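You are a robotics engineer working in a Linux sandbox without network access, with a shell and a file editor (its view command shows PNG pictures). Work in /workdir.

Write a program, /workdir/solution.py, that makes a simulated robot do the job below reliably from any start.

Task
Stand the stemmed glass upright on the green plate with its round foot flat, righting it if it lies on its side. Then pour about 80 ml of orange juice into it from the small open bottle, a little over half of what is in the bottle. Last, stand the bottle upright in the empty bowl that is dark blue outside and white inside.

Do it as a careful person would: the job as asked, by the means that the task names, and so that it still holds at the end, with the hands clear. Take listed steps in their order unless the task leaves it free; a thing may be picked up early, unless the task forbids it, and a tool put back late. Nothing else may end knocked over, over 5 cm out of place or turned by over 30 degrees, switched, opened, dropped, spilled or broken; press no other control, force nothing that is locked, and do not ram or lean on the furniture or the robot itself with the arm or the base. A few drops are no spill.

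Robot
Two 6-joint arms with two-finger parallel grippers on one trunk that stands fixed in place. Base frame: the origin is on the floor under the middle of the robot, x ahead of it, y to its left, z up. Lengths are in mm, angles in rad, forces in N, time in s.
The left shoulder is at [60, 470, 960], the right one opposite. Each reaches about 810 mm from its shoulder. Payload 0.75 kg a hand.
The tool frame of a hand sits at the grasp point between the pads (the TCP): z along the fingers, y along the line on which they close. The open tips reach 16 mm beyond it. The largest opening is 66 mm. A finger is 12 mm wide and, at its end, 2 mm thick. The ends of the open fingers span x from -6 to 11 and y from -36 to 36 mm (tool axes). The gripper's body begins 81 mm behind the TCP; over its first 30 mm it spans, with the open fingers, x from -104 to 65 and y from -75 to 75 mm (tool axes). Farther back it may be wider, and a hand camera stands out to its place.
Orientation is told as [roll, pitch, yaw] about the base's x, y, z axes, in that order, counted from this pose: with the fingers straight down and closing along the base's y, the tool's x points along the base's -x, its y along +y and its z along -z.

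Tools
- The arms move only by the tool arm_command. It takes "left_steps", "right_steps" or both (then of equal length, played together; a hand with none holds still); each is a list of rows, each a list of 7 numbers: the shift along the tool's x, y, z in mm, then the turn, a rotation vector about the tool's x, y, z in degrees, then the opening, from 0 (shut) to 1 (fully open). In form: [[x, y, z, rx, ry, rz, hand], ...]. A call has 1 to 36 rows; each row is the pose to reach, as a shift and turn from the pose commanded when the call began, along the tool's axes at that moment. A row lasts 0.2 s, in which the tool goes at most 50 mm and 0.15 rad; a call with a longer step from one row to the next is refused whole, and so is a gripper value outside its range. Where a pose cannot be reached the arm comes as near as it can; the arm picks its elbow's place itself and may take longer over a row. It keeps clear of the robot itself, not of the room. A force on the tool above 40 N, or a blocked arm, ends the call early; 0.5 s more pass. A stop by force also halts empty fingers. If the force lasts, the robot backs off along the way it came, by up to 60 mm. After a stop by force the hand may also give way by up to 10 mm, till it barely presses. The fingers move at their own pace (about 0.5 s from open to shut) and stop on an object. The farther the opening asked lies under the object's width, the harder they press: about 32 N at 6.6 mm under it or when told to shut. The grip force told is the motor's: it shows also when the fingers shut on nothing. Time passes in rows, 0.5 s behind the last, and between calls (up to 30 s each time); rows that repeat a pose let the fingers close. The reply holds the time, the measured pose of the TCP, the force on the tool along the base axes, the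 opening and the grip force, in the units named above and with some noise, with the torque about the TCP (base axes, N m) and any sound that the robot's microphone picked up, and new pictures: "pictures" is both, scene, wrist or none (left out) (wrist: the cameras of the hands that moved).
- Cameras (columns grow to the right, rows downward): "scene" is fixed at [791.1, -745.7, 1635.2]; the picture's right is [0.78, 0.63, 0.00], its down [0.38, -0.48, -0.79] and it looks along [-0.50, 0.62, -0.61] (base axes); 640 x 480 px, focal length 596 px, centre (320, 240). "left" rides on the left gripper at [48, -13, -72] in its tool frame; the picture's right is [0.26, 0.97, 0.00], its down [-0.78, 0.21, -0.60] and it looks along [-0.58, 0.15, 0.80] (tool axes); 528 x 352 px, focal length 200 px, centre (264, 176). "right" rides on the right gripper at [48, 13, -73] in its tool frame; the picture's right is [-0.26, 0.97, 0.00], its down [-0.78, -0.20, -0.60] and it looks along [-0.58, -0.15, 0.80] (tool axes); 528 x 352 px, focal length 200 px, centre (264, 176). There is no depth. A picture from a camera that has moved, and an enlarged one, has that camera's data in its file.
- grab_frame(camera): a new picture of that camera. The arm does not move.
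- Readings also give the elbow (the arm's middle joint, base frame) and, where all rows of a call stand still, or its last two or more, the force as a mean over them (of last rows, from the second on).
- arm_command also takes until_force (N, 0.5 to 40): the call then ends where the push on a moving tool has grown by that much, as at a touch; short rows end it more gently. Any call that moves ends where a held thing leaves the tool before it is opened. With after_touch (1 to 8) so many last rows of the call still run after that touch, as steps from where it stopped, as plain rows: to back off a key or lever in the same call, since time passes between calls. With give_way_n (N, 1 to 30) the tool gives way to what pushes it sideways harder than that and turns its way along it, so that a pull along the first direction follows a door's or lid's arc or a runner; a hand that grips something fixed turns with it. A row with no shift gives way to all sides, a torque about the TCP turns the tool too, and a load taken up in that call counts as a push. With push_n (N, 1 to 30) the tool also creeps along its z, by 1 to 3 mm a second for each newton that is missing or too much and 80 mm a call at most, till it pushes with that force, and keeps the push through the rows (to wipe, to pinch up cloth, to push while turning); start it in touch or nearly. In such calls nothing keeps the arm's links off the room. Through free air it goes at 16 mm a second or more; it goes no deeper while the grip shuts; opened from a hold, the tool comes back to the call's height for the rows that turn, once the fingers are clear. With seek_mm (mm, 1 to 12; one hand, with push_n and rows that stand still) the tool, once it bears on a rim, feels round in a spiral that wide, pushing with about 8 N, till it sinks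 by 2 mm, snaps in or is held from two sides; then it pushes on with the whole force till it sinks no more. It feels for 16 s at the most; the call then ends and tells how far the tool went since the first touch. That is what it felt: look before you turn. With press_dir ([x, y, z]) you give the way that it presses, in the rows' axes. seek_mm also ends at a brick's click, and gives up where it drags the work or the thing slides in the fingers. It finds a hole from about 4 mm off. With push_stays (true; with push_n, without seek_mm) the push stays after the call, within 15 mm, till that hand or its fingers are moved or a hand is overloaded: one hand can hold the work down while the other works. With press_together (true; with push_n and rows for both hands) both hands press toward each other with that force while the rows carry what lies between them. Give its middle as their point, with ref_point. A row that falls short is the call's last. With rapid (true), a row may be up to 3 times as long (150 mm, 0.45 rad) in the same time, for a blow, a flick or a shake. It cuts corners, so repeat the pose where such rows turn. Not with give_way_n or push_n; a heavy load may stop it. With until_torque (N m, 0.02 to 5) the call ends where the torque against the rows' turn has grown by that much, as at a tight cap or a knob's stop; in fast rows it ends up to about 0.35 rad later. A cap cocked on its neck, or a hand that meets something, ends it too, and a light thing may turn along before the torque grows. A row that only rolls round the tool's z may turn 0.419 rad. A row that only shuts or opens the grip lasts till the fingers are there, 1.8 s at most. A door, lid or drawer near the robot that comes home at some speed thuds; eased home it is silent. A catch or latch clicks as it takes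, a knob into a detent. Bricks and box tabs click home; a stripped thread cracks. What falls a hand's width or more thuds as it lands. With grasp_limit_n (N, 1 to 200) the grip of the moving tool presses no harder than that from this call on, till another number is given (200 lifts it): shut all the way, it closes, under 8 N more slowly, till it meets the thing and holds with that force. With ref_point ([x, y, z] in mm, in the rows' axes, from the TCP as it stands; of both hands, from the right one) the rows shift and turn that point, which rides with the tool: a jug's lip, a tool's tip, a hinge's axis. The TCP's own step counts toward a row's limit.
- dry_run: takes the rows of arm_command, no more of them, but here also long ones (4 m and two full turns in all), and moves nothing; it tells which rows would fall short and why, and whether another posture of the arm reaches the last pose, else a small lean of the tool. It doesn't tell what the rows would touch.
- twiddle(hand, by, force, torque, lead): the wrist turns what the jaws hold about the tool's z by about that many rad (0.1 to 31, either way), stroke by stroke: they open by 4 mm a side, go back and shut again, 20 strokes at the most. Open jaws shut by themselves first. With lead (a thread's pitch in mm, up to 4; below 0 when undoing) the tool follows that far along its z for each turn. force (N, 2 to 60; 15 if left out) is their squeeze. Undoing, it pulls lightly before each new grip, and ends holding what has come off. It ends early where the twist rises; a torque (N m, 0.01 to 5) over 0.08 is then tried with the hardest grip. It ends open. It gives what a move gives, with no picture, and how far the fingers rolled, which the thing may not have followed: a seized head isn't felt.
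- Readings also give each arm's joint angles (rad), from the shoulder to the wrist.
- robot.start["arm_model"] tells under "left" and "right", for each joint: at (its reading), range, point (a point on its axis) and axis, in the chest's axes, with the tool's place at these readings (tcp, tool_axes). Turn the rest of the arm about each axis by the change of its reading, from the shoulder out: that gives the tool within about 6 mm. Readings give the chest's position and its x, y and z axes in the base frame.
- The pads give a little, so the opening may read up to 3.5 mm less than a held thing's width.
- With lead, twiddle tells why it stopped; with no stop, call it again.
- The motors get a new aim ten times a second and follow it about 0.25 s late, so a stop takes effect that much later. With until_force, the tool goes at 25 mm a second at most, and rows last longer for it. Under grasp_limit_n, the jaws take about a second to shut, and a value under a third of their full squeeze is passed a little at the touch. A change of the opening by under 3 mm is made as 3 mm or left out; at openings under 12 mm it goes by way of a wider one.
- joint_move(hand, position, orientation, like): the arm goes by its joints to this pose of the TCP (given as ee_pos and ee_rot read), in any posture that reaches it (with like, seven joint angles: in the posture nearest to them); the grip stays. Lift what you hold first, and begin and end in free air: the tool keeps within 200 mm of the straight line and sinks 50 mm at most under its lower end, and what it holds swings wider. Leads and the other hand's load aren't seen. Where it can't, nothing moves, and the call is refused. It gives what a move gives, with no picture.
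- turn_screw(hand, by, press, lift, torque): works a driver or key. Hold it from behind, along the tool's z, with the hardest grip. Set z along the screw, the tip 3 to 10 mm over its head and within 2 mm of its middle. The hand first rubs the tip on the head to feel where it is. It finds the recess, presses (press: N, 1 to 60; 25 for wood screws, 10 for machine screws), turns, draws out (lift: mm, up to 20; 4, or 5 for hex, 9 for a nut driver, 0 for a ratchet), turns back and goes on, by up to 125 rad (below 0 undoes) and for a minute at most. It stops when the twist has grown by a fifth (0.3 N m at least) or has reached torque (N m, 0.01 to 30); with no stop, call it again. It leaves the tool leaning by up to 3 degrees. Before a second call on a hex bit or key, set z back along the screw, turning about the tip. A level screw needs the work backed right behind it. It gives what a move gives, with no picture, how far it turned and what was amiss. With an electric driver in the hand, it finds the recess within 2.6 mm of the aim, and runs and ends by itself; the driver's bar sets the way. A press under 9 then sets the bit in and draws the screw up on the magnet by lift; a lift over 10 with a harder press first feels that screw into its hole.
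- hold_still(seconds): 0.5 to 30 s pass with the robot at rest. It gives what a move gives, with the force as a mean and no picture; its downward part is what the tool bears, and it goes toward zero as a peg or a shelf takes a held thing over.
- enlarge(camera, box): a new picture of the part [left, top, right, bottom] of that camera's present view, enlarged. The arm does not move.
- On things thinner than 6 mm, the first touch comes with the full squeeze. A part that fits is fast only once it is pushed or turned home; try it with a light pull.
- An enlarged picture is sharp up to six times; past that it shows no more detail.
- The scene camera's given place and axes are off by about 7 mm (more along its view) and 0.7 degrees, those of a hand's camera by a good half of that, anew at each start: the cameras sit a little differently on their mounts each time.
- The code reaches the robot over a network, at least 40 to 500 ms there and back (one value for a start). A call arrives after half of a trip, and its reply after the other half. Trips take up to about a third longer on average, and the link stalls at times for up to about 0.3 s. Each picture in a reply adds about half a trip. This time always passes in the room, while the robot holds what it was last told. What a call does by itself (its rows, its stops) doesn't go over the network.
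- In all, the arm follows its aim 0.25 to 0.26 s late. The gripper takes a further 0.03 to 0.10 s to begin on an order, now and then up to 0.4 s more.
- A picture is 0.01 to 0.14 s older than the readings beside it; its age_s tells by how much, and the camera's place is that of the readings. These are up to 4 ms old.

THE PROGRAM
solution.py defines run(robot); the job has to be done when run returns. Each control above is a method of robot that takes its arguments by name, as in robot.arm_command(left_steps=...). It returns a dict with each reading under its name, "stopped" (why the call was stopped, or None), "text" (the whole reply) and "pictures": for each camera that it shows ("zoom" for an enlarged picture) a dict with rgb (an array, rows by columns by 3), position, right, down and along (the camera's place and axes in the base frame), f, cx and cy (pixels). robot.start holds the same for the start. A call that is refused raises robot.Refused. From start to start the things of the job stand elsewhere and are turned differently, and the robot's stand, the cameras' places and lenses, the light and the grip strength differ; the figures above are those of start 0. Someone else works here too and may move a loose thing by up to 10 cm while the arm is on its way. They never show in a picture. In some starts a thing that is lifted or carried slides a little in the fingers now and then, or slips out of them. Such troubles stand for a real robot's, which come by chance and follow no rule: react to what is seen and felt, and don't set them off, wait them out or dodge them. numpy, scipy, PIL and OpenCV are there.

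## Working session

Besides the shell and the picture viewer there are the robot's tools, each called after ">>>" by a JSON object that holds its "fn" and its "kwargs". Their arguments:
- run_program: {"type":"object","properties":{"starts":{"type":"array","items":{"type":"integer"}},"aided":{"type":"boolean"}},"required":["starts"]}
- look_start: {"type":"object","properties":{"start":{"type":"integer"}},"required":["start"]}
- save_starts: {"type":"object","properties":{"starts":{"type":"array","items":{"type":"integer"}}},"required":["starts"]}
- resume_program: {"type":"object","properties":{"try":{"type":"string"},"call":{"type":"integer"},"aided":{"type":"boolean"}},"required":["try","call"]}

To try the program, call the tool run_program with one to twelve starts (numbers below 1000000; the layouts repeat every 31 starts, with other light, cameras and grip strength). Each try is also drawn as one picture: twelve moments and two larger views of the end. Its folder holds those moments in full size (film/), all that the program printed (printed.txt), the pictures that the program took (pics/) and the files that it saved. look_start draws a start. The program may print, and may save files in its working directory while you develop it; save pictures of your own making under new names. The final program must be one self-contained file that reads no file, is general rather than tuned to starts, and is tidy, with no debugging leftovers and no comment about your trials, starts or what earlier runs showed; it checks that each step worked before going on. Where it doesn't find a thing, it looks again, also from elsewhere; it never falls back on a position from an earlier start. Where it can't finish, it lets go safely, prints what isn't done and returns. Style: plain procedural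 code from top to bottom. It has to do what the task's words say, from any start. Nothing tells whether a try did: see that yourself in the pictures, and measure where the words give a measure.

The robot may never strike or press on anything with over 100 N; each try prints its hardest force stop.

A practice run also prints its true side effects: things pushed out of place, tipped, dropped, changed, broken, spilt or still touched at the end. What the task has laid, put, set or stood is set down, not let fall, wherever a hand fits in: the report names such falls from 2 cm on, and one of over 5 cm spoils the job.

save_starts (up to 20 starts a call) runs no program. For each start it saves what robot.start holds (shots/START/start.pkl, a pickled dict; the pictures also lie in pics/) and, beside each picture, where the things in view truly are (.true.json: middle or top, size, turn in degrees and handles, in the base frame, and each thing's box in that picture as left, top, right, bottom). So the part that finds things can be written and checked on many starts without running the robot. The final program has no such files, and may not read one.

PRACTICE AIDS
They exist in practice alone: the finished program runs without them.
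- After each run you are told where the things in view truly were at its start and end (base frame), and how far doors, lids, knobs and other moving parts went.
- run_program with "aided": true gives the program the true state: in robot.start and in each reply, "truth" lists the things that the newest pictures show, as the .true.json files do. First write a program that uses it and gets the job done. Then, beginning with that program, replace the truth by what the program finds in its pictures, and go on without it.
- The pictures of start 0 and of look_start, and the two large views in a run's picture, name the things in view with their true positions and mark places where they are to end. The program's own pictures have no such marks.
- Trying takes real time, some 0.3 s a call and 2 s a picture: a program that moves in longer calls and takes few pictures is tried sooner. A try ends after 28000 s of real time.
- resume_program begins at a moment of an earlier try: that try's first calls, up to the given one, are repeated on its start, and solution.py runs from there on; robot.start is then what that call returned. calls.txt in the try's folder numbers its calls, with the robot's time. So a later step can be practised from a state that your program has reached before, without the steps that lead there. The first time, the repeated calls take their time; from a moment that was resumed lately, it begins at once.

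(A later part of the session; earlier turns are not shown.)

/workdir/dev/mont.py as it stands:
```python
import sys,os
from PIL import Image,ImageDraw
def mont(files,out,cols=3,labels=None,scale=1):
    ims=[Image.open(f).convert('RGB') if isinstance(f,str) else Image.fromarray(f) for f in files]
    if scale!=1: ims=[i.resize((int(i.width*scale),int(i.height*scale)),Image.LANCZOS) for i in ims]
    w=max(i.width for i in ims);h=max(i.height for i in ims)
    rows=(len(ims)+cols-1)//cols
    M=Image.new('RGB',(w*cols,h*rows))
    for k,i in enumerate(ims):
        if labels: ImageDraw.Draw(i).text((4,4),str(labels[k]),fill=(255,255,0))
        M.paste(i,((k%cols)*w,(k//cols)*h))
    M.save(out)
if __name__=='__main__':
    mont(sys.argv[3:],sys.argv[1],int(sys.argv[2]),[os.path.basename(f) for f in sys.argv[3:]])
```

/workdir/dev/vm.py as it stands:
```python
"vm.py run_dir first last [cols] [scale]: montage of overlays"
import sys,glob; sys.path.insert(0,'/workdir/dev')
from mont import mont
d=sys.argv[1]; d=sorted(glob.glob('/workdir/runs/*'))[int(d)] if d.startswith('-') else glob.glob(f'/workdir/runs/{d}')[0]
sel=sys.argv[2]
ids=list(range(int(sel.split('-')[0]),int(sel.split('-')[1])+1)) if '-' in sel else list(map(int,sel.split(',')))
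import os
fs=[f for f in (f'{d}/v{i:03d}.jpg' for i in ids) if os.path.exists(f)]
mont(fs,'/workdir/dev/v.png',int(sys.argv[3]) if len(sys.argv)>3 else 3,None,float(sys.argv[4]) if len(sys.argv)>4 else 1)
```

```bash
cd /workdir && cut -c1-190 runs/016_start1/dbg.txt | sed -n '12,400p' | grep -v touch_down | head -230
```

```text
#12 14.7 settle<take r at [ 473.2 -356.   953.4] err [-0.7 -1.8 -1.9] [-0.2  0.7  0.2] F [ 3. -1.  8.] w 66.0 0.0 q4,5 -0.01 1.32  
#13 16.5 set_grip<take r at [ 474.1 -356.   953.3] err [ 0.2 -1.8 -2. ] [-0.2  0.4  0. ] F [ 1. -0.  6.] w 6.0 32.0 q4,5 -0.01 1.31  
#14 19.3 lift<pick_glass r at [ 476.1 -355.  1082.3] err [  2.2  -0.8 -13. ] [-0.6  1.7 -0. ] F [-12.  -3. -11.] w 6.0 32.2 q4,5 -0.01 1.77  
#15 23.1 stand_glass r at [ 460.8 -186.7 1067. ] err [  2.5   0.7 -19. ] [-1.6  2.1  0.3] F [12.  8.  4.] w 6.0 32.1 q4,5 0.00 1.34  
#16 25.7 stand_glass r at [ 460.3 -185.8 1034.1] err [  2.    1.6 -21.9] [-1.6  2.4 -0.1] F [14.  9. -3.] w 5.1 32.3 q4,5 -0.01 -0.27  
   v7 stand_glass search glass [ 461.4 -194.9  970.4] tilt 2.5 az 54 yaw 33.9 level 0.0 m 0.32 (1.8s) off [12. -9.  0.]
#18 28.8 settle<stand_glass r at [ 458.4 -188.2 1036.2] err [  2.    0.7 -16.7] [-1.3  1.8 -0.1] F [10.  7. -2.] w 5.1 32.2 q4,5 0.01 -0.36  
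   HELD glass tcp in thing [ 0.8  1.1 64.9] stem in tool [ 0.2 -1.1 -0.8] grip 64.9 dip 15.5 side 0.9 lean 0.0
   v8 steer<stand_in dish plate [ 458.3 -188.   900.6] tilt 0.1 az -49 yaw 89.8 level 0.0 m 0.00 (0.4s) off [10. -6.  1.]
   v9 steer<stand_in search glass [ 461.3 -194.9  971.6] tilt 1.2 az 152 yaw 34.0 level 0.0 m 0.34 (0.8s) off [12. -8. -0.]
#21 31.9 settle<steer r at [ 454.4 -183.6 1011.6] err [-0.1 -1.  -4.8] [-0.8  0.6 -0.1] F [-0. -1.  6.] w 5.1 31.8 q4,5 0.00 -0.47  
#22 33.0 settle<steer r at [ 455.7 -182.3  998.3] err [-1.  -1.5 -6.3] [-0.7  0.8 -0.1] F [-3. -2.  6.] w 5.1 31.8 q4,5 0.00 -0.48  
   v10 steer<stand_in dish plate [ 457.8 -187.9  899.8] tilt 0.2 az -96 yaw 90.0 level 0.0 m 0.00 (0.4s) off [10. -6. -0.]
   v11 steer<stand_in search glass [ 455.9 -185.3  935.1] tilt 0.6 az 147 yaw 34.4 level 0.0 m 0.23 (0.6s) off [10. -6.  1.]
#25 35.7 settle<steer r at [ 458.1 -183.   980.2] err [-1.   0.8 -4.3] [-0.8  0.7  0.3] F [0. 2. 5.] w 5.1 31.2 q4,5 -0.00 -0.53  
#26 36.7 settle<steer r at [ 457.8 -186.1  978.5] err [-1.4  0.1 -4. ] [-0.5  0.9  0.1] F [2. 2. 7.] w 5.1 32.3 q4,5 -0.00 -0.55  
   v12 steer<stand_in dish plate [ 457.9 -188.5  900.3] tilt 0.6 az 84 yaw 0.0 level 0.0 m 0.00 (0.4s) off [10. -6.  0.]
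   v13 steer<stand_in search glass [ 455.6 -186.7  916. ] tilt 0.9 az -68 yaw 33.8 level 0.0 m 0.25 (0.6s) off [ 9. -5.  2.]
#34 44.6 withdraw<stand_in r at [ 458.5 -186.1  965.2] err [ -0.7   0.1 -10.3] [-0.8  0.7  0.2] F [ 3.  2. -2.] w 66.0 0.2 q4,5 -0.01 -0.59  
#35 47.6 withdraw<stand_in r at [ 366.2 -253.1 1014.8] err [ 1.6  0.3 -9. ] [-0.7  1.  -0.1] F [12.  6. -6.] w 66.0 0.1 q4,5 0.01 -0.42  
#36 49.2 rest<withdraw r at [ 232.3 -257.8 1159.6] err [  2.3   2.2 -10.4] [-1.3  1.  -0.1] F [ 4.  3. -8.] w 66.0 0.0 q4,5 -0.01 0.30  
   v14 glass_on_plate<stand_glass dish plate [ 458.1 -188.2  899.9] tilt 0.3 az -104 yaw 0.0 level 0.0 m 0.00 (0.4s) off [10. -6. -0.]
   v15 glass_on_plate<stand_glass search glass [ 459.6 -190.   906.8] tilt 0.3 az 64 yaw 0.0 level 0.0 m 0.36 (0.4s) off [11. -8.  1.]
#39 52.1 rest<stand_glass l at [ 232.6  296.4 1167.2] err [ 2.6 -3.6 -2.8] [ 0.6  0.3 -0.4] F [ 5. -7.  7.] w 66.0 0.1 q4,5 -0.00 1.42  
   v16 seek_bottle<pick_bottle search bottle [460.6 271.2 885.1] tilt 1.6 az -168 yaw 10.1 level 69.7 m 0.85 (0.7s) off [  7.   2. -15.]
#42 54.8 pick_bottle<serve_juice l at [ 388.1  262.1 1090. ] err [-2.7  3.6 -5.7] [0.9 1.2 0.2] F [-9.  9. -6.] w 66.0 0.1 q4,5 -0.46 1.28  
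   v17 pick_bottle<serve_juice search bottle [461.4 265.9 909.2] tilt 4.9 az -153 yaw 6.2 level 71.9 m 0.75 (1.4s) off [ 5. -6.  9.]
#44 57.9 take<take_bottle l at [ 399.4  254.4 1043.4] err [ 1.  -0.2 -8.1] [0.9 1.2 0.3] F [ 6. -7.  4.] w 66.0 0.1 q4,5 -0.72 1.03  
#45 58.9 settle<take l at [ 398.8  254.3 1047.5] err [  1.4  -0.5 -12.2] [1.1 1.6 0.3] F [ 10. -11.   3.] w 66.0 0.1 q4,5 -0.73 1.02  
   v18 take<take_bottle search bottle [458.  261.2 909. ] tilt 5.1 az -152 yaw 5.7 level 71.7 m 0.73 (0.4s) off [  1. -10.   9.]
#47 60.9 take<take_bottle l at [ 419.4  253.5 1020.6] err [-1.4 -0.1 -1.9] [-0.1  0.4  0.3] F [-3. -0.  5.] w 66.0 0.1 q4,5 -0.76 0.92  
   v19 take<take_bottle search bottle [456.8 260.9 905.9] tilt 3.5 az -149 yaw 4.8 level 71.7 m 0.68 (0.4s) off [  1. -10.   6.]
#49 63.6 settle<take l at [449.8 259.2 982.2] err [-4.1  0.8 -5.5] [0.8 0.9 0.1] F [-11.   8.  -0.] w 66.0 0.0 q4,5 -0.76 0.79  
#50 64.6 settle<take l at [452.9 259.4 984.1] err [-3.8  1.8 -7.1] [0.9 1.  0.1] F [-9.  5. -2.] w 66.0 0.1 q4,5 -0.76 0.78  
#51 66.2 set_grip<take l at [453.6 259.1 985. ] err [-3.1  1.5 -6.2] [0.6 0.8 0.1] F [-4.  4. -0.] w 47.4 31.9 q4,5 -0.76 0.78  
#52 69.4 lift<pick_bottle l at [ 459.3  253.6 1131.5] err [  2.6  -4.  -19.7] [1.6 2.1 0.1] F [ -1.   2. -10.] w 47.4 31.9 q4,5 -0.55 1.20  
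#53 73.0 hand_over<serve_juice l at [ 331.8  102.8 1117.2] err [  0.9   2.2 -11.1] [1.3 0.7 0.2] F [-2.  4. -3.] w 47.4 32.5 q4,5 -0.25 1.03  
#54 75.0 hand_over<serve_juice r at [ 248.5   -0.3 1070.8] err [-0.5 -2.2 -7.2] [-1.   0.3  0.3] F [ -2. -12.   2.] w 66.0 0.1 q4,5 0.74 -0.73  
   v20 hand_over<serve_juice search bottle [ 335.8  113.9 1029.3] tilt 6.9 az -32 yaw 52.5 level 71.9 m 1.04 (0.3s) off [13. -2. -6.]
#56 77.0 take<take_bottle r at [ 286.3   41.7 1061.7] err [-1.7 -2.4 -7.3] [-0.9  0.3  0. ] F [ -6. -13.   1.] w 66.0 0.0 q4,5 0.65 -0.62  
#57 78.0 settle<take r at [ 287.8   44.3 1068. ] err [-2.  -2.1 -8.3] [-1.1  0.5  0.1] F [ -5. -13.  -1.] w 66.0 0.1 q4,5 0.64 -0.62  
   v21 take<take_bottle search bottle [ 334.5  111.3 1030.6] tilt 5.9 az -17 yaw 54.0 level 71.9 m 0.98 (0.2s) off [12. -3. -5.]
#59 79.8 take<take_bottle r at [ 308.8   70.8 1061. ] err [-2.4 -2.1 -8.5] [-0.8  0.5  0.1] F [ -7. -14.   1.] w 66.0 0.1 q4,5 0.60 -0.52  
#60 80.8 settle<take r at [ 311.3   73.5 1068.5] err [-2.2 -1.5 -9.6] [-1.2  0.4  0.3] F [ -6. -12.   0.] w 66.0 0.0 q4,5 0.59 -0.51  
   v22 take<take_bottle search bottle [ 338.3  114.4 1031.5] tilt 7.0 az -8 yaw 53.5 level 71.9 m 0.89 (0.2s) off [17.  2. -4.]
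#62 83.3 settle<take r at [ 343.   114.7 1066.7] err [ -1.9  -0.5 -10.1] [-0.9  0.4  0.1] F [ -8. -16.  -1.] w 66.0 0.1 q4,5 0.70 -0.42  
#63 84.9 set_grip<take r at [ 341.7  115.7 1066.5] err [ -3.2   0.5 -10.3] [-1.1  0.3  0.4] F [ -5. -10.   2.] w 47.6 32.1 q4,5 0.69 -0.41  
#64 86.5 withdraw<hand_over l at [ 330.3  101.3 1127.6] err [-0.6  0.7 -8.7] [1.  0.8 0. ] F [-6.  9. -8.] w 66.0 0.2 q4,5 -0.24 1.06  
#65 89.7 withdraw<hand_over l at [ 277.4  139.1 1232.6] err [  3.9  -7.6 -16.5] [1.9 1.2 0.1] F [ 3. -1. -8.] w 66.0 0.0 q4,5 -0.27 1.45  
#66 91.2 rest<withdraw l at [ 231.1  298.1 1166.8] err [ 1.1 -1.9 -3.2] [ 0.9  0.6 -0. ] F [ 3. -7. 10.] w 66.0 0.1 q4,5 -0.01 1.43  
#67 95.2 pour<serve_juice r at [ 388.8 -112.1 1172.1] err [  3.9   6.8 -17.9] [-1.7  1.7  0.2] F [10. 12. -2.] w 47.6 32.2 q4,5 0.01 -0.19  
#68 96.7 watch<pour l at [ 279.4   76.  1188.1] err [ 1.   3.1 -6.9] [1.2 0.7 0.3] F [-5. 12. -9.] w 66.0 0.1 q4,5 0.00 1.30  
   v23 glass_on_plate<pour dish plate [ 462.5 -189.6  907.6] tilt 4.3 az -177 yaw 90.0 level 0.0 m 0.00 (0.4s) off [14. -8.  8.]
   v24 glass_on_plate<pour search glass [ 465.4 -191.3  904.3] tilt 1.1 az -104 yaw 89.9 level 0.0 m 0.31 (0.4s) off [ 16. -11.  -2.]
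   v25 steer<pour dish plate [ 462.5 -188.1  898.8] tilt 0.2 az -84 yaw 0.0 level 0.0 m 0.00 (0.4s) off [14. -6. -1.]
   v26 steer<pour search bottle [ 389.3 -126.8 1141.2] tilt 1.7 az 8 yaw 33.7 level 71.1 m 0.77 (1.1s) off [ 17. -13.   1.]
#73 101.1 settle<steer r at [ 385.6 -111.2 1153.9] err [ 1.5  0.1 -4.5] [-0.8  0.8 -0.1] F [ 2. -0.  6.] w 47.6 32.1 q4,5 0.00 -0.33  
#74 102.3 settle<steer r at [ 388.  -105.2 1139.3] err [ 1.5 -0.3 -5.4] [-0.7  0.4  0. ] F [ 1. -1.  5.] w 47.6 32.4 q4,5 -0.01 -0.36  
   v27 steer<pour dish plate [ 462.7 -189.7  901.8] tilt 0.1 az 126 yaw 0.0 level 0.0 m 0.00 (0.4s) off [15. -8.  2.]
   v28 steer<pour search bottle [ 394.3 -118.7 1108.9] tilt 4.0 az 152 yaw 47.3 level 70.8 m 0.72 (0.8s) off [ 18. -10.   2.]
#77 105.6 settle<steer r at [ 384.  -108.9 1097.2] err [ 0.2 -0.9 -3.9] [-0.6  0.3  0. ] F [1. 1. 7.] w 47.6 31.9 q4,5 -0.01 -0.49  
   v29 steer<pour dish plate [ 462.4 -189.4  899.4] tilt 0.1 az -57 yaw 89.9 level 0.0 m 0.00 (0.4s) off [14. -7. -1.]
   v30 steer<pour search bottle [ 388.  -123.9 1066.4] tilt 5.9 az 107 yaw 48.8 level 71.9 m 0.69 (0.8s) off [17. -7.  1.]
#80 108.6 settle<steer r at [ 387.2 -107.6 1096.2] err [ 1.2 -0.1 -4.4] [-0.9  0.4 -0.1] F [ 1. -1.  6.] w 47.6 32.1 q4,5 0.00 -0.57  
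   v31 steer<pour dish plate [ 462.5 -189.3  899.7] tilt 0.0 az -92 yaw 89.9 level 0.0 m 0.00 (0.4s) off [15. -7. -0.]
   v32 steer<pour search bottle [ 390.9 -120.1 1064.9] tilt 1.6 az 142 yaw 47.7 level 71.8 m 0.65 (0.8s) off [16. -7.  1.]
   v33 measure_juice<measure_juice search bottle [ 376.3 -113.7 1059.1] tilt 6.0 az -27 yaw 46.5 level 78.0 m 0.81 (0.1s) off [ 9. -5. -4.]
   POURED 0.0 level 71.9 full (np.float64(78.0088238017595), np.float64(71.85565875399746)) held [10.8  0.1 37.7] [ 1.6  3.1 -1.8]
#84 114.3 tip<pour r at [ 385.8 -107.3 1094.5] err [-0.2  0.2 -6.1] [-0.8  0.6 -0.1] F [-2. -1.  2.] w 47.6 31.9 q4,5 0.00 -0.58  
#85 122.1 tip<pour r at [ 385.7 -107.3 1093.1] err [-0.3  0.2 -7.5] [-1.   0.7  0. ] F [-2. -2.  1.] w 47.6 32.0 q4,5 -0.00 -0.58  
#86 123.1 tip<pour r at [ 385.7 -107.2 1093. ] err [-0.3  0.3 -7.6] [-1.   0.7  0. ] F [-1. -2.  0.] w 47.6 31.6 q4,5 -0.00 -0.58  
   TIPPED v34 read 83.5 az -41 {'name': 'juice bottle', 'centre': [392.0, -130.0, 1100.0], 'size': [49.0, 48.0, 128.0], 'yaw': -50.0, 'tilt': 82, 'foot_top_z': [1066.0, 1133.0]} [449.0, -182
#89 131.7 tip<pour r at [ 385.5 -106.9 1092.8] err [-0.5  0.6 -7.8] [-0.5  1.1  0.1] F [ 1.  3. -0.] w 47.4 31.0 q4,5 -0.00 -0.58  
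   v35 measure_juice<measure_juice search bottle [ 373.9 -113.1 1058.8] tilt 7.5 az -21 yaw 48.0 level 48.4 m 1.00 (0.2s) off [10. -4. -2.]
   POURED 57.4 level 42.3 full (np.float64(78.0088238017595), np.float64(71.85565875399746)) held [10.7 -0.2 34.8] [ 0.4  4.  -1.3]
   v36 steer<pour dish plate [ 462.4 -189.8  900.7] tilt 0.1 az 68 yaw 90.0 level 0.0 m 0.00 (0.4s) off [14. -8.  1.]
   v37 steer<pour search bottle [ 385.  -112.  1067.8] tilt 0.8 az 167 yaw 45.1 level 42.9 m 0.62 (1.2s) off [12.  0.  8.]
#93 138.5 tip<pour r at [ 385.5 -106.8 1092.8] err [-0.5  0.7 -7.8] [-0.8  0.8  0.2] F [-2. -1.  2.] w 47.4 31.3 q4,5 -0.01 -0.58  
#94 144.7 tip<pour r at [ 385.9 -106.8 1092.2] err [-0.1  0.7 -8.4] [-0.9  0.6  0.1] F [-2. -3. -2.] w 47.4 31.4 q4,5 0.00 -0.58  
   TIPPED v38 read 88.4 az -40 {'name': 'juice bottle', 'centre': [393.0, -129.0, 1097.0], 'size': [49.0, 48.0, 128.0], 'yaw': -60.0, 'tilt': 87, 'foot_top_z': [1068.0, 1126.0]} [449.0, -182
#97 153.6 tip<pour r at [ 386.3 -107.1 1092.3] err [ 0.3  0.4 -8.3] [-0.5  1.  -0.1] F [1. 0. 3.] w 47.4 31.5 q4,5 0.01 -0.58  
   v39 measure_juice<measure_juice search bottle [ 374.8 -113.1 1058.7] tilt 7.2 az -27 yaw 49.0 level 32.3 m 0.95 (0.1s) off [10. -5. -2.]
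   POURED 88.7 level 26.1 full (np.float64(78.0088238017595), np.float64(71.85565875399746)) held [11.  -0.6 34.3] [-0.8  3.3 -1.4]
#99 155.4 rest<pour l at [ 232.8  296.6 1167.2] err [ 2.8 -3.4 -2.8] [ 0.7  0.5 -0.1] F [ 4. -8.  7.] w 66.0 0.0 q4,5 -0.00 1.42  
#100 157.4 pour<serve_juice r at [ 388.4 -104.1 1136.4] err [  2.4   3.4 -24.2] [-2.   1.8  0.2] F [  2.   1. -11.] w 47.1 31.1 q4,5 0.00 -0.37  
   v40 seek_dish<stand_bottle dish bowl [466.4  78.7 888.6] tilt 0.8 az 174 yaw 0.0 level 0.0 m 0.00 (0.4s) off [ 10.  -1. -11.]
#102 161.8 hand_over<stand_bottle r at [ 338.   107.2 1071.7] err [  0.6  -1.  -12.6] [-1.5  1.1 -0.1] F [ -5. -15.   1.] w 47.1 30.7 q4,5 0.71 -0.57  
#103 163.1 hand_over<stand_bottle l at [ 271.1  156.4 1213.1] err [-0.3  3.  -6.9] [1.1 0.9 0.2] F [ -4.   9. -10.] w 66.0 0.1 q4,5 -0.23 1.34  
   v41 hand_over<stand_bottle search bottle [ 360.6   80.9 1042.5] tilt 8.4 az -114 yaw 53.0 level 26.0 m 0.64 (0.9s) off [ 37. -28.   3.]
#105 165.8 take<take_bottle l at [ 309.7   93.5 1184.7] err [-0.5  0.8 -5.1] [0.8 0.5 0.2] F [ -4.  15. -12.] w 66.0 0.1 q4,5 -0.40 1.39  
#106 167.1 settle<take l at [ 310.    91.4 1188.1] err [-0.8 -0.5 -6.7] [ 0.9  0.6 -0. ] F [-5. 10. -9.] w 66.0 0.1 q4,5 -0.40 1.38  
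   v42 take<take_bottle search bottle [ 346.9   95.9 1034.5] tilt 8.0 az -133 yaw 48.5 level 26.3 m 0.46 (0.4s) off [ 21. -12.  -5.]
#108 169.1 take<take_bottle l at [ 315.4   97.5 1134.4] err [  0.6  -5.3 -15.1] [2.2 0.9 0. ] F [  5. -16.   7.] w 66.0 0.1 q4,5 -0.38 1.15  
#109 170.3 settle<take l at [ 315.1  101.8 1147.7] err [  0.9  -6.2 -16.9] [ 2.1  1.3 -0.2] F [  5. -16.   5.] w 66.0 0.0 q4,5 -0.37 1.14  
   v43 take<take_bottle search bottle [ 332.8   98.6 1048.1] tilt 9.6 az -144 yaw 45.3 level 26.2 m 0.54 (0.4s) off [  4. -10.   8.]
#111 172.2 settle<take l at [ 299.5  107.9 1166.5] err [  3.3  -5.3 -12.4] [1.5 1.1 0.3] F [  6. -13.   7.] w 66.0 0.1 q4,5 -0.40 1.15  
#112 173.2 settle<take l at [ 296.5  108.2 1161.1] err [  2.7  -4.  -13.3] [1.5 1.1 0.3] F [ 6. -9.  4.] w 66.0 0.0 q4,5 -0.40 1.15  
   v44 take<take_bottle search bottle [ 338.5   94.9 1046.3] tilt 10.2 az -147 yaw 38.6 level 26.2 m 0.55 (0.4s) off [ 10. -13.   5.]
#114 176.0 settle<take l at [ 322.8   91.6 1136.6] err [-1.2  0.3 -1.7] [0.3 0.2 0.1] F [-0. -3.  8.] w 66.0 0.1 q4,5 -0.30 0.98  
#115 177.2 settle<take l at [ 327.2   87.7 1121.8] err [-0.6  0.8 -5. ] [ 0.5  0.5 -0.2] F [-7. 10. -7.] w 66.0 0.0 q4,5 -0.29 0.98  
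#116 178.8 set_grip<take l at [ 325.7   86.4 1121.9] err [-2.1 -0.5 -4.9] [ 0.4  0.7 -0.2] F [-5.  7.  0.] w 48.5 32.3 q4,5 -0.29 0.98  
#117 180.4 withdraw<hand_over r at [ 338.1  109.5 1070.8] err [  0.7   1.3 -21.5] [-2.2  0.9 -0.2] F [-3. -8. -5.] w 66.0 0.2 q4,5 0.73 -0.56  
#118 183.4 withdraw<hand_over r at [ 262.7   20.3 1086. ] err [  2.2   4.2 -21.6] [-2.1  0.8 -0.1] F [ 5. 14. -2.] w 66.0 0.1 q4,5 0.78 -0.72  
#119 185.4 rest<withdraw r at [ 230.5 -256.4 1166.9] err [ 0.5  3.6 -3.1] [-0.3  0.6  0.5] F [6. 7. 6.] w 66.0 0.1 q4,5 0.03 0.29  
#120 188.0 stand_bottle l at [ 465.5   77.4 1087.7] err [-0.9 -1.3 -9.3] [ 0.9  0.5 -0.1] F [-14.  13.  -4.] w 48.5 31.6 q4,5 -0.01 0.99  
#121 190.0 watch<stand_bottle r at [ 335.9  -99.9 1138.6] err [ 0.4 -1.8 -6.4] [-0.5  0.2 -0.1] F [ -8. -11. -10.] w 66.0 0.0 q4,5 -0.00 1.11  
   HELD bottle tcp in thing [-0.1  0.1 76.7] stem in tool [-0.1 -0.1  0. ] grip 76.7 dip 52.3 side -0.1 lean 0.0
   v45 steer<stand_in dish bowl [455.8  83.4 893.5] tilt 1.3 az -55 yaw 0.0 level 0.0 m 0.00 (0.4s) off [ 0.  3. -7.]
   v46 steer<stand_in search bottle [ 452.3   86.5 1020.1] tilt 7.4 az -123 yaw 57.1 level 26.7 m 0.81 (1.2s) off [ -9. -11.  12.]
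#124 194.1 settle<steer l at [ 474.5   81.8 1049.4] err [ -0.2  -1.  -11.8] [ 1.1  1.2 -0.3] F [ 7. -7.  6.] w 48.5 31.7 q4,5 0.00 0.82  
   v47 steer<stand_in dish bowl [455.9  83.3 899.5] tilt 0.1 az -178 yaw 90.0 level 0.0 m 0.00 (0.1s) off [-0.  3. -0.]
   v48 steer<stand_in search bottle [449.7  75.  986.3] tilt 0.6 az -103 yaw 60.1 level 26.3 m 0.69 (0.8s) off [-14. -17.  17.]
#127 196.5 settle<steer l at [ 481.    89.4 1044.5] err [ -0.1  -2.3 -15.3] [ 1.4  1.1 -0.4] F [ 9. -9.  5.] w 48.5 31.4 q4,5 -0.00 0.81  
< truncated lines 114-125 >
....1 az 55 yaw 0.0 level 0.0 m 0.00 (0.4s) off [-0.  3. -0.]
   v54 steer<stand_in search bottle [454.9  79.6 986.9] tilt 4.5 az 72 yaw 77.3 level 26.8 m 0.75 (0.9s) off [-13. -12.  14.]
#141 212.0 settle<steer l at [482.8  90.3 992. ] err [1.9 1.6 3.6] [-0.3  0.2  0.6] F [ 3. -0. 11.] w 48.5 32.1 q4,5 0.00 0.74  
#142 213.2 settle<steer l at [483.   88.9 991.7] err [ 3.8 -1.1 13.9] [-1.2 -1.4 -0.1] F [ 5. -4. 16.] w 48.3 31.1 q4,5 0.00 0.72  
#143 214.4 settle<steer l at [483.1  89.3 991.6] err [ 5.9 -3.3 24.1] [-2.4 -2.8  0.1] F [ 2. -0. 16.] w 48.3 31.0 q4,5 0.00 0.72  
#144 215.7 settle<steer l at [481.7  90.2 991.2] err [ 6.6 -4.7 33.9] [-3.4 -3.5  0.3] F [ 5. -3. 24.] w 48.3 30.4 q4,5 0.00 0.73  
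   v55 steer<stand_in dish bowl [456.2  83.5 899.8] tilt 0.2 az -98 yaw 90.0 level 0.0 m 0.00 (0.1s) off [ 0.  3. -0.]
   v56 steer<stand_in search bottle [436.   59.8 949. ] tilt 2.2 az 46 yaw 64.6 level 26.4 m 0.46 (0.8s) off [-31. -34.  36.]
#147 218.6 settle<steer l at [491.5  92.8 988. ] err [ -2.7 -24.6  60.7] [-6.8 -4.   0.7] F [  0. -11.  38.] w 48.3 30.5 q4,5 0.02 0.65  
#148 219.6 settle<steer l at [493.4  93.3 987.9] err [-10.  -44.   87.3] [-10.6  -4.7   2.9] F [ 1. -0.  0.] w 48.3 31.3 q4,5 0.02 0.64 stopped in row 2 (left hand): the force on the tool pa
!! While standing the bottle in the bowl: the left arm did not get through: stopped in row 2 (left hand): the force on the tool passed its limit at 40 N (the readings are from after the stop
#150 222.8 withdraw<recover r at [ 334.5  -98.8 1146.4] err [-1.  -0.7 -6.6] [-0.8  0.7  0.1] F [-8. -8. -9.] w 66.0 0.0 q4,5 0.00 1.15  stops so far: 1, the hardest at 40 N
#151 226.0 withdraw<recover r at [ 297.9 -149.2 1257.4] err [  3.4   4.2 -11.9] [-1.3  0.9  0. ] F [ -1.  -1. -10.] w 66.0 0.0 q4,5 0.00 1.55  stops so far: 1, the hardest at 40 N
#152 228.4 rest<withdraw r at [ 231.6 -258.1 1165.6] err [ 1.6  1.9 -4.4] [-0.9  0.8 -0. ] F [5. 5. 8.] w 66.0 0.0 q4,5 0.01 0.31  stops so far: 1, the hardest at 40 N
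#153 231.2 recover l at [ 491.2   95.4 1141.8] err [-2.2  2.1  3.9] [-0.4  0.1  0.2] F [-16.  16. -13.] w 48.3 30.7 q4,5 -0.22 1.23  stops so far: 1, the hardest at 40 N
#154 233.1 rest<recover l at [ 233.1  296.7 1166.6] err [ 3.1 -3.3 -3.4] [0.7 0.6 0.3] F [ 5. -8.  6.] w 48.3 30.7 q4,5 -0.01 1.42  stops so far: 1, the hardest at 40 N
   v57 seek_dish<stand_bottle dish bowl [466.6  78.5 889. ] tilt 0.9 az 173 yaw 0.0 level 0.0 m 0.00 (0.4s) off [ 10.  -1. -11.]
#156 238.6 stand_bottle l at [ 465.4   81.2 1085.8] err [ -1.2   2.7 -11.2] [1.2 1.1 0.1] F [-13.  14.  -7.] w 48.3 31.0 q4,5 -0.00 0.99  stops so far: 1, the hardest at 40 N
#157 240.6 watch<stand_bottle r at [ 335.8 -100.4 1138.5] err [ 0.2 -2.2 -6.5] [-0.5  0.2 -0.1] F [ -7. -12.  -9.] w 66.0 0.1 q4,5 -0.01 1.11  stops so far: 1, the hardest at 40 N
   HELD bottle tcp in thing [-0.1  0.1 76.7] stem in tool [-0.1 -0.1  0. ] grip 76.7 dip 52.3 side -0.1 lean 0.0
   v58 steer<stand_in dish bowl [455.6  83.2 893.3] tilt 1.2 az -53 yaw 0.0 level 0.0 m 0.00 (0.4s) off [-0.  3. -7.]
   v59 steer<stand_in search bottle [ 440.6   99.1 1024.7] tilt 13.6 az -53 yaw 54.0 level 26.2 m 0.78 (1.2s) off [-5. -8. 11.]
#160 244.8 settle<steer l at [ 473.7   73.  1034.9] err [  1.3  -1.8 -27.6] [ 2.2  2.1 -0.1] F [ 16. -13.   1.] w 48.3 30.7 q4,5 0.00 0.50  stops so far: 1, the hardest at 40 N
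#161 246.1 settle<steer l at [ 471.2   76.2 1052.2] err [  1.1  -2.8 -27.1] [ 2.2  1.9 -0.1] F [ 14. -14.   2.] w 48.3 30.9 q4,5 -0.01 0.50  stops so far: 1, the hardest at 40 N
   v60 steer<stand_in dish bowl [456.   82.8 899.4] tilt 0.1 az -177 yaw 90.0 level 0.0 m 0.00 (0.4s) off [-0.  3. -1.]
   v61 steer<stand_in search bottle [461.5  86.  981.7] tilt 3.1 az 43 yaw 55.1 level 26.2 m 0.78 (0.9s) off [-1. -1.  8.]
#164 249.8 settle<steer l at [ 462.3   75.5 1009. ] err [ 0.5  2.3 -5.5] [0.5 0.4 0.1] F [ 2. -1.  6.] w 48.3 30.9 q4,5 -0.00 0.28  stops so far: 1, the hardest at 40 N
#165 251.2 settle<steer l at [462.   71.8 988.4] err [-0.5  3.7 -4.5] [ 0.5  0.2 -0. ] F [-11.  11.   2.] w 48.3 30.8 q4,5 0.01 0.29  stops so far: 1, the hardest at 40 N
   v62 steer<stand_in dish bowl [456.1  82.6 900.6] tilt 0.1 az -175 yaw 90.0 level 0.0 m 0.00 (0.1s) off [0. 3. 1.]
   v63 steer<stand_in search bottle [460.8  87.6 912. ] tilt 5.8 az 128 yaw 53.7 level 26.5 m 0.59 (0.8s) off [-1.  7.  2.]
#168 253.9 settle<steer l at [462.7  60.9 988.4] err [ 0.2  3.8 -7.8] [0.7 0.3 0.3] F [-11.  13.  -3.] w 48.3 30.5 q4,5 -0.01 0.47  stops so far: 1, the hardest at 40 N
   v64 steer<stand_in dish bowl [456.6  83.4 899.8] tilt 0.4 az -102 yaw 90.0 level 0.0 m 0.00 (0.1s) off [ 1.  3. -0.]
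   v65 steer<stand_in search bottle [454.1  89.7 910.6] tilt 8.1 az -23 yaw 51.6 level 26.2 m 0.61 (0.8s) off [ 5. 10. -2.]
#171 256.8 settle<steer l at [459.8  57.9 989. ] err [  5.    2.7 -15.5] [1.4 1.  0.3] F [12. -8.  4.] w 48.1 30.1 q4,5 0.00 0.28  stops so far: 1, the hardest at 40 N
#172 257.8 settle<steer l at [454.8  59.2 988.9] err [  4.8   2.9 -23.3] [2.2 1.5 0.4] F [ 15. -12.  -2.] w 48.1 30.5 q4,5 -0.01 0.28  stops so far: 1, the hardest at 40 N
#173 258.8 settle<steer l at [452.1  57.4 991.2] err [  1.9   1.3 -28.8] [ 2.5  2.  -0. ] F [ 8. -8. -5.] w 48.1 30.5 q4,5 0.00 0.27  stops so far: 1, the hardest at 40 N
#174 259.8 settle<steer l at [451.5  57.5 994.2] err [ -1.6  -0.2 -31.3] [ 2.7  2.3 -0.5] F [ 2. -2. -9.] w 48.1 30.3 q4,5 0.01 0.27  stops so far: 1, the hardest at 40 N
   v66 steer<stand_in dish bowl [455.1  82.2 899.5] tilt 0.6 az 99 yaw 0.0 level 0.0 m 0.00 (0.1s) off [ 0.  3. -1.]
   v67 steer<stand_in search bottle [456.2  90.5 909.9] tilt 6.5 az -7 yaw 48.0 level 26.0 m 0.60 (0.8s) off [13. 16. -9.]
#177 262.6 settle<steer l at [ 444.8   50.5 1005. ] err [  2.2  -0.1 -27.1] [2.4 2.2 0.2] F [ 13. -13.  -2.] w 48.1 30.4 q4,5 -0.01 0.15  stops so far: 1, the hardest at 40 N
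#178 263.6 settle<steer l at [ 442.4   50.6 1002.2] err [  3.6   0.1 -25.6] [1.9 1.8 0.5] F [ 11. -13.  -0.] w 48.1 30.6 q4,5 -0.02 0.13  stops so far: 1, the hardest at 40 N
   v68 steer<stand_in dish bowl [455.6  82.8 899.8] tilt 0.1 az -115 yaw 90.0 level 0.0 m 0.00 (0.1s) off [ 1.  3. -0.]
   v69 steer<stand_in search bottle [448.   75.  927.3] tilt 4.5 az -131 yaw 44.9 level 26.5 m 0.59 (0.9s) off [2. 4. 3.]
#181 266.5 settle<steer l at [449.2  61.1 996.8] err [ -1.1  -1.8 -22.2] [ 2.   1.7 -0.2] F [ 10. -11.  -3.] w 48.1 29.3 q4,5 -0.03 0.09  stops so far: 1, the hardest at 40 N
#182 267.5 settle<steer l at [453.   64.4 997.2] err [ -2.1  -0.5 -18.5] [ 1.9  1.7 -0.3] F [ 5. -4. -1.] w 48.1 29.9 q4,5 0.02 0.09  stops so far: 1, the hardest at 40 N
#183 268.5 settle<steer l at [454.1  64.4 998.7] err [ -1.9   0.9 -13.2] [ 1.3  1.3 -0.1] F [-1. -0.  1.] w 48.1 29.8 q4,5 0.01 0.08  stops so far: 1, the hardest at 40 N
#184 269.5 settle<steer l at [454.2  64.1 998.5] err [-1.6  2.  -8.2] [0.7 0.8 0.1] F [-10.   9.  -1.] w 48.1 30.0 q4,5 0.01 0.08  stops so far: 1, the hardest at 40 N
   v70 steer<stand_in dish bowl [454.6  82.4 900.3] tilt 0.1 az 6 yaw 90.0 level 0.0 m 0.00 (0.1s) off [-0.  2.  0.]
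   v71 steer<stand_in search bottle [459.2  82.5 913.4] tilt 5.4 az 71 yaw 50.5 level 26.3 m 0.60 (0.8s) off [ 8. 10. -7.]
#187 272.2 settle<steer l at [448.1  58.  999.2] err [-0.5  3.6 -8.9] [0.8 0.9 0.1] F [-11.  11.  -2.] w 48.1 29.8 q4,5 0.02 0.14  stops so far: 1, the hardest at 40 N
#188 273.2 settle<steer l at [446.6  56.1 999.8] err [-0.9  3.3 -9. ] [0.8 0.9 0.2] F [-10.  12.  -2.] w 48.1 29.8 q4,5 -0.00 0.15  stops so far: 1, the hardest at 40 N
   v72 steer<stand_in dish bowl [455.6  83.3 899.2] tilt 0.2 az 162 yaw 0.0 level 0.0 m 0.00 (0.1s) off [ 1.  3. -1.]
   v73 steer<stand_in search bottle [450.3  79.7 926.2] tilt 4.9 az -122 yaw 47.0 level 26.5 m 0.57 (0.9s) off [0. 2. 5.]
#191 276.1 settle<steer l at [454.1  61.5 995.9] err [-2.2 -0.3 -5.4] [ 0.6  0.6 -0. ] F [ 1. -3.  6.] w 48.1 29.6 q4,5 -0.01 0.09  stops so far: 1, the hardest at 40 N
#192 277.1 settle<steer l at [455.   64.4 992.8] err [-2.6 -1.  -4.8] [ 0.7  0.5 -0.3] F [ 1. -0.  6.] w 48.1 30.7 q4,5 -0.01 0.09  stops so far: 1, the hardest at 40 N
   v74 steer<stand_in dish bowl [454.9  83.4 900.9] tilt 0.3 az -65 yaw 0.0 level 0.0 m 0.00 (0.1s) off [0. 3. 1.]
   v75 steer<stand_in search bottle [466.4  93.6 901.3] tilt 6.0 az -141 yaw 48.9 level 26.1 m 0.56 (0.8s) off [  7.  10. -13.]
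#195 279.9 settle<steer l at [453.   64.  991.7] err [ -0.6   2.7 -23.9] [ 2.1  1.4 -0.1] F [-2.  3. -8.] w 48.1 29.8 q4,5 0.01 0.14  stops so far: 1, the hardest at 40 N
#196 281.1 settle<steer l at [ 451.7   58.7 1002.8] err [  0.1   1.1 -31.9] [2.7 2.4 0.3] F [  3.   0. -11.] w 48.1 29.9 q4,5 -0.04 0.16  stops so far: 1, the hardest at 40 N
#197 282.1 settle<steer l at [ 450.4   57.6 1012.5] err [ -0.4  -1.5 -30.3] [ 2.5  2.4 -0.3] F [ 7. -9. -5.] w 48.1 30.1 q4,5 0.02 0.15  stops so far: 1, the hardest at 40 N
#198 283.1 settle<steer l at [ 452.    60.2 1014. ] err [  0.6  -1.6 -27.1] [2.2 2.  0. ] F [ 12. -12.  -3.] w 48.1 30.3 q4,5 -0.02 0.15  stops so far: 1, the hardest at 40 N
   v76 steer<stand_in dish bowl [454.   82.8 900.3] tilt 0.2 az 30 yaw 0.0 level 0.0 m 0.00 (0.1s) off [-1.  3.  0.]
   v77 steer<stand_in search bottle [447.8  73.4 939.6] tilt 4.5 az 57 yaw 51.6 level 26.1 m 0.66 (0.9s) off [1. 4. 4.]
#201 285.8 settle<steer l at [ 451.7   65.3 1006.3] err [ -2.8  -1.  -11.3] [ 1.   1.  -0.2] F [ 3. -6.  5.] w 48.1 30.1 q4,5 0.01 0.10  stops so far: 1, the hardest at 40 N
#202 287.0 settle<steer l at [454.3  66.5 994.1] err [-3.6  0.8 -7.7] [ 0.9  0.5 -0.2] F [-7.  6.  2.] w 48.1 29.4 q4,5 -0.03 0.10  stops so far: 1, the hardest at 40 N
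#203 288.0 settle<steer l at [456.6  66.7 988.9] err [-2.1  2.9 -9.3] [1.1 0.9 0.1] F [-5.  6.  2.] w 48.1 30.0 q4,5 -0.03 0.11  stops so far: 1, the hardest at 40 N
#204 289.0 settle<steer l at [455.8  65.7 989. ] err [ -1.4   3.9 -10.7] [1.2 1.3 0.1] F [-8.  8.  0.] w 48.1 29.6 q4,5 0.02 0.11  stops so far: 1, the hardest at 40 N
!! While standing the bottle in the bowl: the bottle did not come to its place by the bowl.
#206 292.2 withdraw<recover r at [ 335.5  -98.7 1145.6] err [-0.1 -0.5 -7.4] [-0.7  0.7 -0.1] F [ -7.  -9. -11.] w 66.0 0.0 q4,5 0.00 1.15  stops so far: 1, the hardest at 40 N
#207 295.4 withdraw<recover r at [ 299.9 -146.2 1252.1] err [  5.3   7.3 -17.2] [-1.9  1.5 -0.2] F [ 1.  0. -9.] w 66.0 0.0 q4,5 0.00 1.55  stops so far: 1, the hardest at 40 N
#208 297.8 rest<withdraw r at [ 231.1 -257.5 1165.3] err [ 1.1  2.5 -4.7] [-1.   0.8  0.4] F [4. 6. 8.] w 66.0 0.0 q4,5 0.04 0.31  stops so far: 1, the hardest at 40 N
#209 300.6 recover l at [ 455.8   60.1 1139.4] err [ -1.4  -1.7 -10.3] [ 0.8  0.6 -0.1] F [-16.  15. -13.] w 47.1 27.7 q4,5 0.04 1.15  stops so far: 1, the hardest at 40 N
#210 302.5 rest<recover l at [ 232.8  296.3 1166.7] err [ 2.8 -3.7 -3.3] [ 0.5  0.4 -0.1] F [ 4. -9.  7.] w 47.1 27.7 q4,5 -0.00 1.42  stops so far: 1, the hardest at 40 N
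   v78 seek_dish<stand_bottle dish bowl [465.   78.8 888.2] tilt 0.8 az 173 yaw 90.0 level 0.0 m 0.00 (0.4s) off [ 10.  -1. -12.]
#212 307.8 stand_bottle l at [ 465.4   81.5 1086.2] err [  0.4   2.7 -10.8] [ 1.   1.1 -0.3] F [-10.  11.  -6.] w 47.1 26.9 q4,5 0.01 0.99  stops so far: 1, the hardest at 40 N
#213 309.8 watch<stand_bottle r at [ 334.5  -99.8 1138.4] err [ 0.2 -1.6 -6.6] [-0.6  0.5 -0.2] F [ -9. -12. -10.] w 66.0 0.0 q4,5 0.00 1.12  stops so far: 1, the hardest at 40 N
   HELD bottle tcp in thing [-0.1  0.1 76.7] stem in tool [-0.1 -0.1  0. ] grip 76.7 dip 52.3 side -0.1 lean 0.0
   v79 steer<stand_in dish bowl [454.6  82.9 893.2] tilt 1.1 az -52 yaw 0.0 level 0.0 m 0.00 (0.4s) off [-0.  2. -7.]
   v80 steer<stand_in search bottle [ 443.7  102.2 1019.9] tilt 10.6 az -66 yaw 47.7 level 26.6 m 0.78 (1.3s) off [-5. -7.  9.]
#216 313.8 settle<steer l at [ 474.7   70.3 1038.4] err [  4.1  -0.8 -27.7] [2.3 2.1 0.2] F [ 17. -14.   2.] w 47.1 27.3 q4,5 -0.00 0.61  stops so far: 1, the hardest at 40 N
#217 315.0 settle<steer l at [ 470.9   72.3 1056.3] err [  3.9  -2.1 -27. ] [2.  2.3 0.1] F [ 13. -13.   1.] w 47.1 27.2 q4,5 0.01 0.61  stops so far: 1, the hardest at 40 N
   v81 steer<stand_in dish bowl [454.4  82.5 899.8] tilt 0.0 az 131 yaw 0.0 level 0.0 m 0.00 (0.4s) off [-1.  3. -0.]
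   v82 steer<stand_in search bottle [456.4  83.3 984.7] tilt 1.0 az -7 yaw 49.8 level 26.1 m 0.78 (0.9s) off [-3. -5.  9.]
#220 318.8 settle<steer l at [ 464.2   75.6 1011.3] err [ 0.5  1.8 -4.5] [0.7 0.7 0.2] F [ 2. -1.  6.] w 47.1 27.6 q4,5 -0.00 0.38  stops so far: 1, the hardest at 40 N
#221 320.1 settle<steer l at [465.8  73.4 990.9] err [-1.2  3.5 -2.4] [ 0.4  0.  -0. ] F [-8.  8.  5.] w 47.1 27.0 q4,5 -0.00 0.36  stops so far: 1, the hardest at 40 N
   v83 steer<stand_in dish bowl [454.2  83.3 899.8] tilt 0.3 az -97 yaw 0.0 level 0.0 m 0.00 (0.1s) off [-1.  3. -0.]
   v84 steer<stand_in search bottle [450.6  79.1 922.5] tilt 2.5 az 91 yaw 51.2 level 26.4 m 0.60 (0.9s) off [-8. -7. 11.]
#224 322.6 settle<steer l at [467.4  70.4 989.6] err [-3.3 -0.7  2.1] [-0.3 -0.1 -0.5] F [-12.   9.   4.] w 47.1 27.5 q4,5 0.01 0.40  stops so far: 1, the hardest at 40 N
#225 323.6 settle<steer l at [468.3  71.1 989.6] err [-4.5 -4.3  6.6] [-0.7 -0.4 -0.5] F [-12.   7.   4.] w 47.1 27.1 q4,5 0.00 0.40  stops so far: 1, the hardest at 40 N
#226 324.8 settle<steer l at [469.1  71.8 989.5] err [-4.9 -7.1 10.9] [-1.3 -0.6 -0.6] F [-7.  1. 10.] w 47.1 27.1 q4,5 0.01 0.40  stops so far: 1, the hardest at 40 N
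#227 325.8 settle<steer l at [469.5  72.2 989.4] err [-4.9 -9.6 15.2] [-1.9 -0.6 -0.6] F [ 0. -5. 17.] w 47.1 27.0 q4,5 0.02 0.40  stops so far: 1, the hardest at 40 N
   v85 steer<stand_in dish bowl [454.7  83.6 899.9] tilt 0.1 az 57 yaw 0.0 level 0.0 m 0.00 (0.1s) off [-0.  4. -0.]
   v86 steer<stand_in search bottle [452.3  80.6 922. ] tilt 2.3 az -9 yaw 49.3 level 26.4 m 0.57 (0.9s) off [-8. -8. 12.]
#240 338.7 withdraw<stand_in l at [472.5  77.9 955.9] err [-1.9 -3.9  3.7] [-0.3 -0.5 -0.7] F [-3.  4.  7.] w 65.5 0.0 q4,5 0.01 0.33  stops so far: 1, the hardest at 40 N
#241 341.9 withdraw<stand_in l at [ 415.3  137.2 1036.9] err [  3.   -2.8 -17.8] [ 1.5  1.6 -0.2] F [ 11. -10.  -1.] w 66.0 0.1 q4,5 0.01 0.56  stops so far: 1, the hardest at 40 N
#242 343.6 rest<withdraw l at [ 233.   296.8 1166.6] err [ 3.  -3.2 -3.4] [0.5 0.4 0. ] F [ 4. -7.  8.] w 66.0 0.0 q4,5 -0.00 1.42  stops so far: 1, the hardest at 40 N
   v87 stand_bottle dish bowl [466.7  86.3 899.8] tilt 0.1 az 27 yaw 90.0 level 0.0 m 0.00 (0.1s) off [-0.  3. -0.]
   v88 stand_bottle search bottle [470.1  94.  908.1] tilt 0.4 az 158 yaw 59.5 level 26.0 m 0.59 (0.4s) off [4. 8. 0.]
#245 346.5 rest<stand_bottle r at [ 231.  -257.5 1165.4] err [ 1.   2.5 -4.6] [-0.8  0.8 -0. ] F [5. 6. 8.] w 66.0 0.0 q4,5 -0.02 0.30  stops so far: 1, the hardest at 40 N
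!! Done: the glass stands on the plate with about 89 ml in it, the bottle in the bowl.
```

View /workdir/runs/016_start1/film.png

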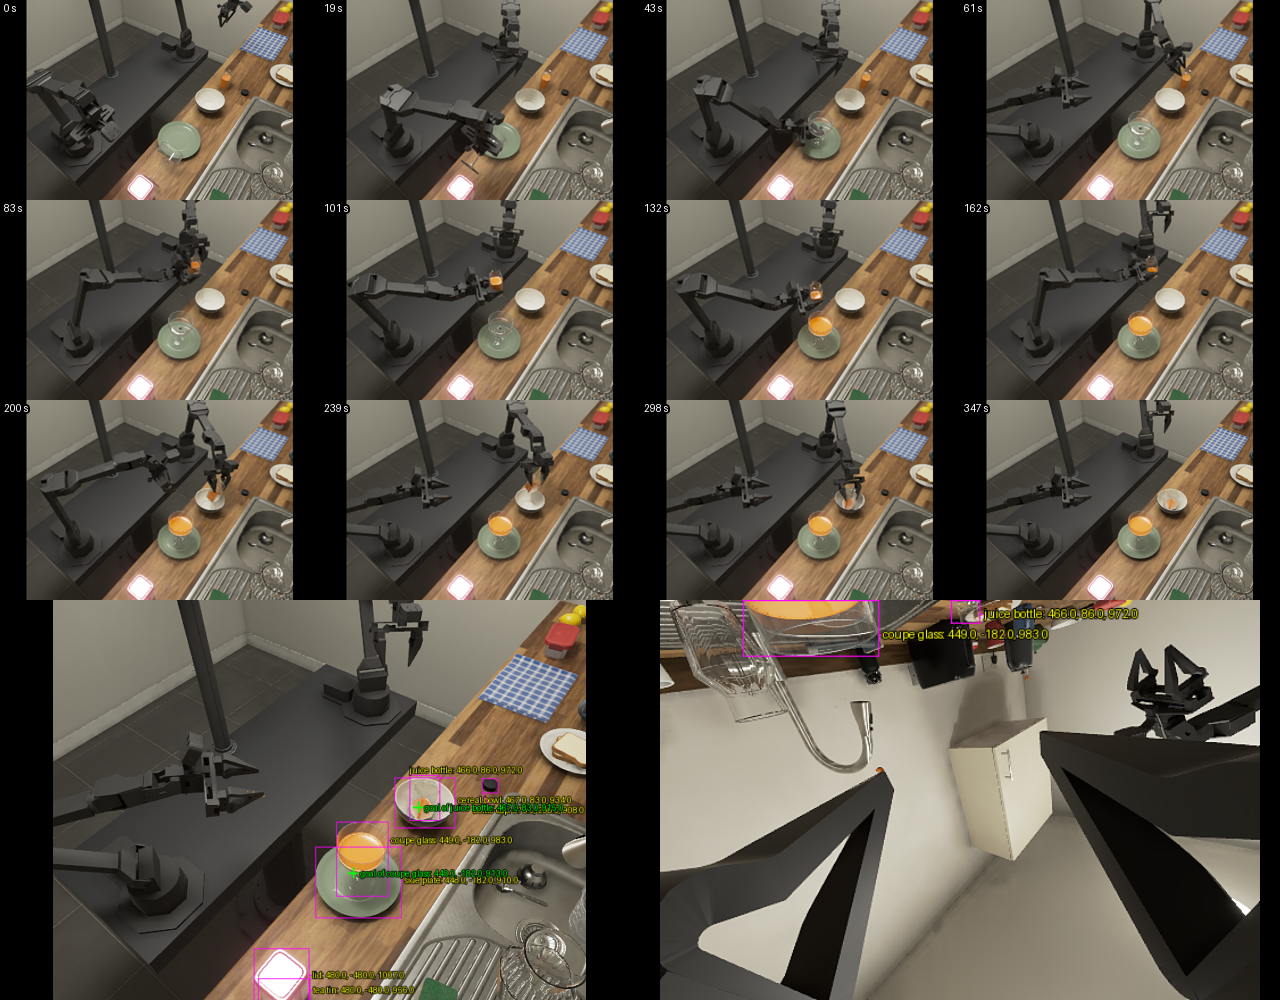

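```bash
cd /workdir && python dev/vm.py 016_start1 41,42,43,44,46,48,61,63,88 3 0.85
```

```text
(no output)
```

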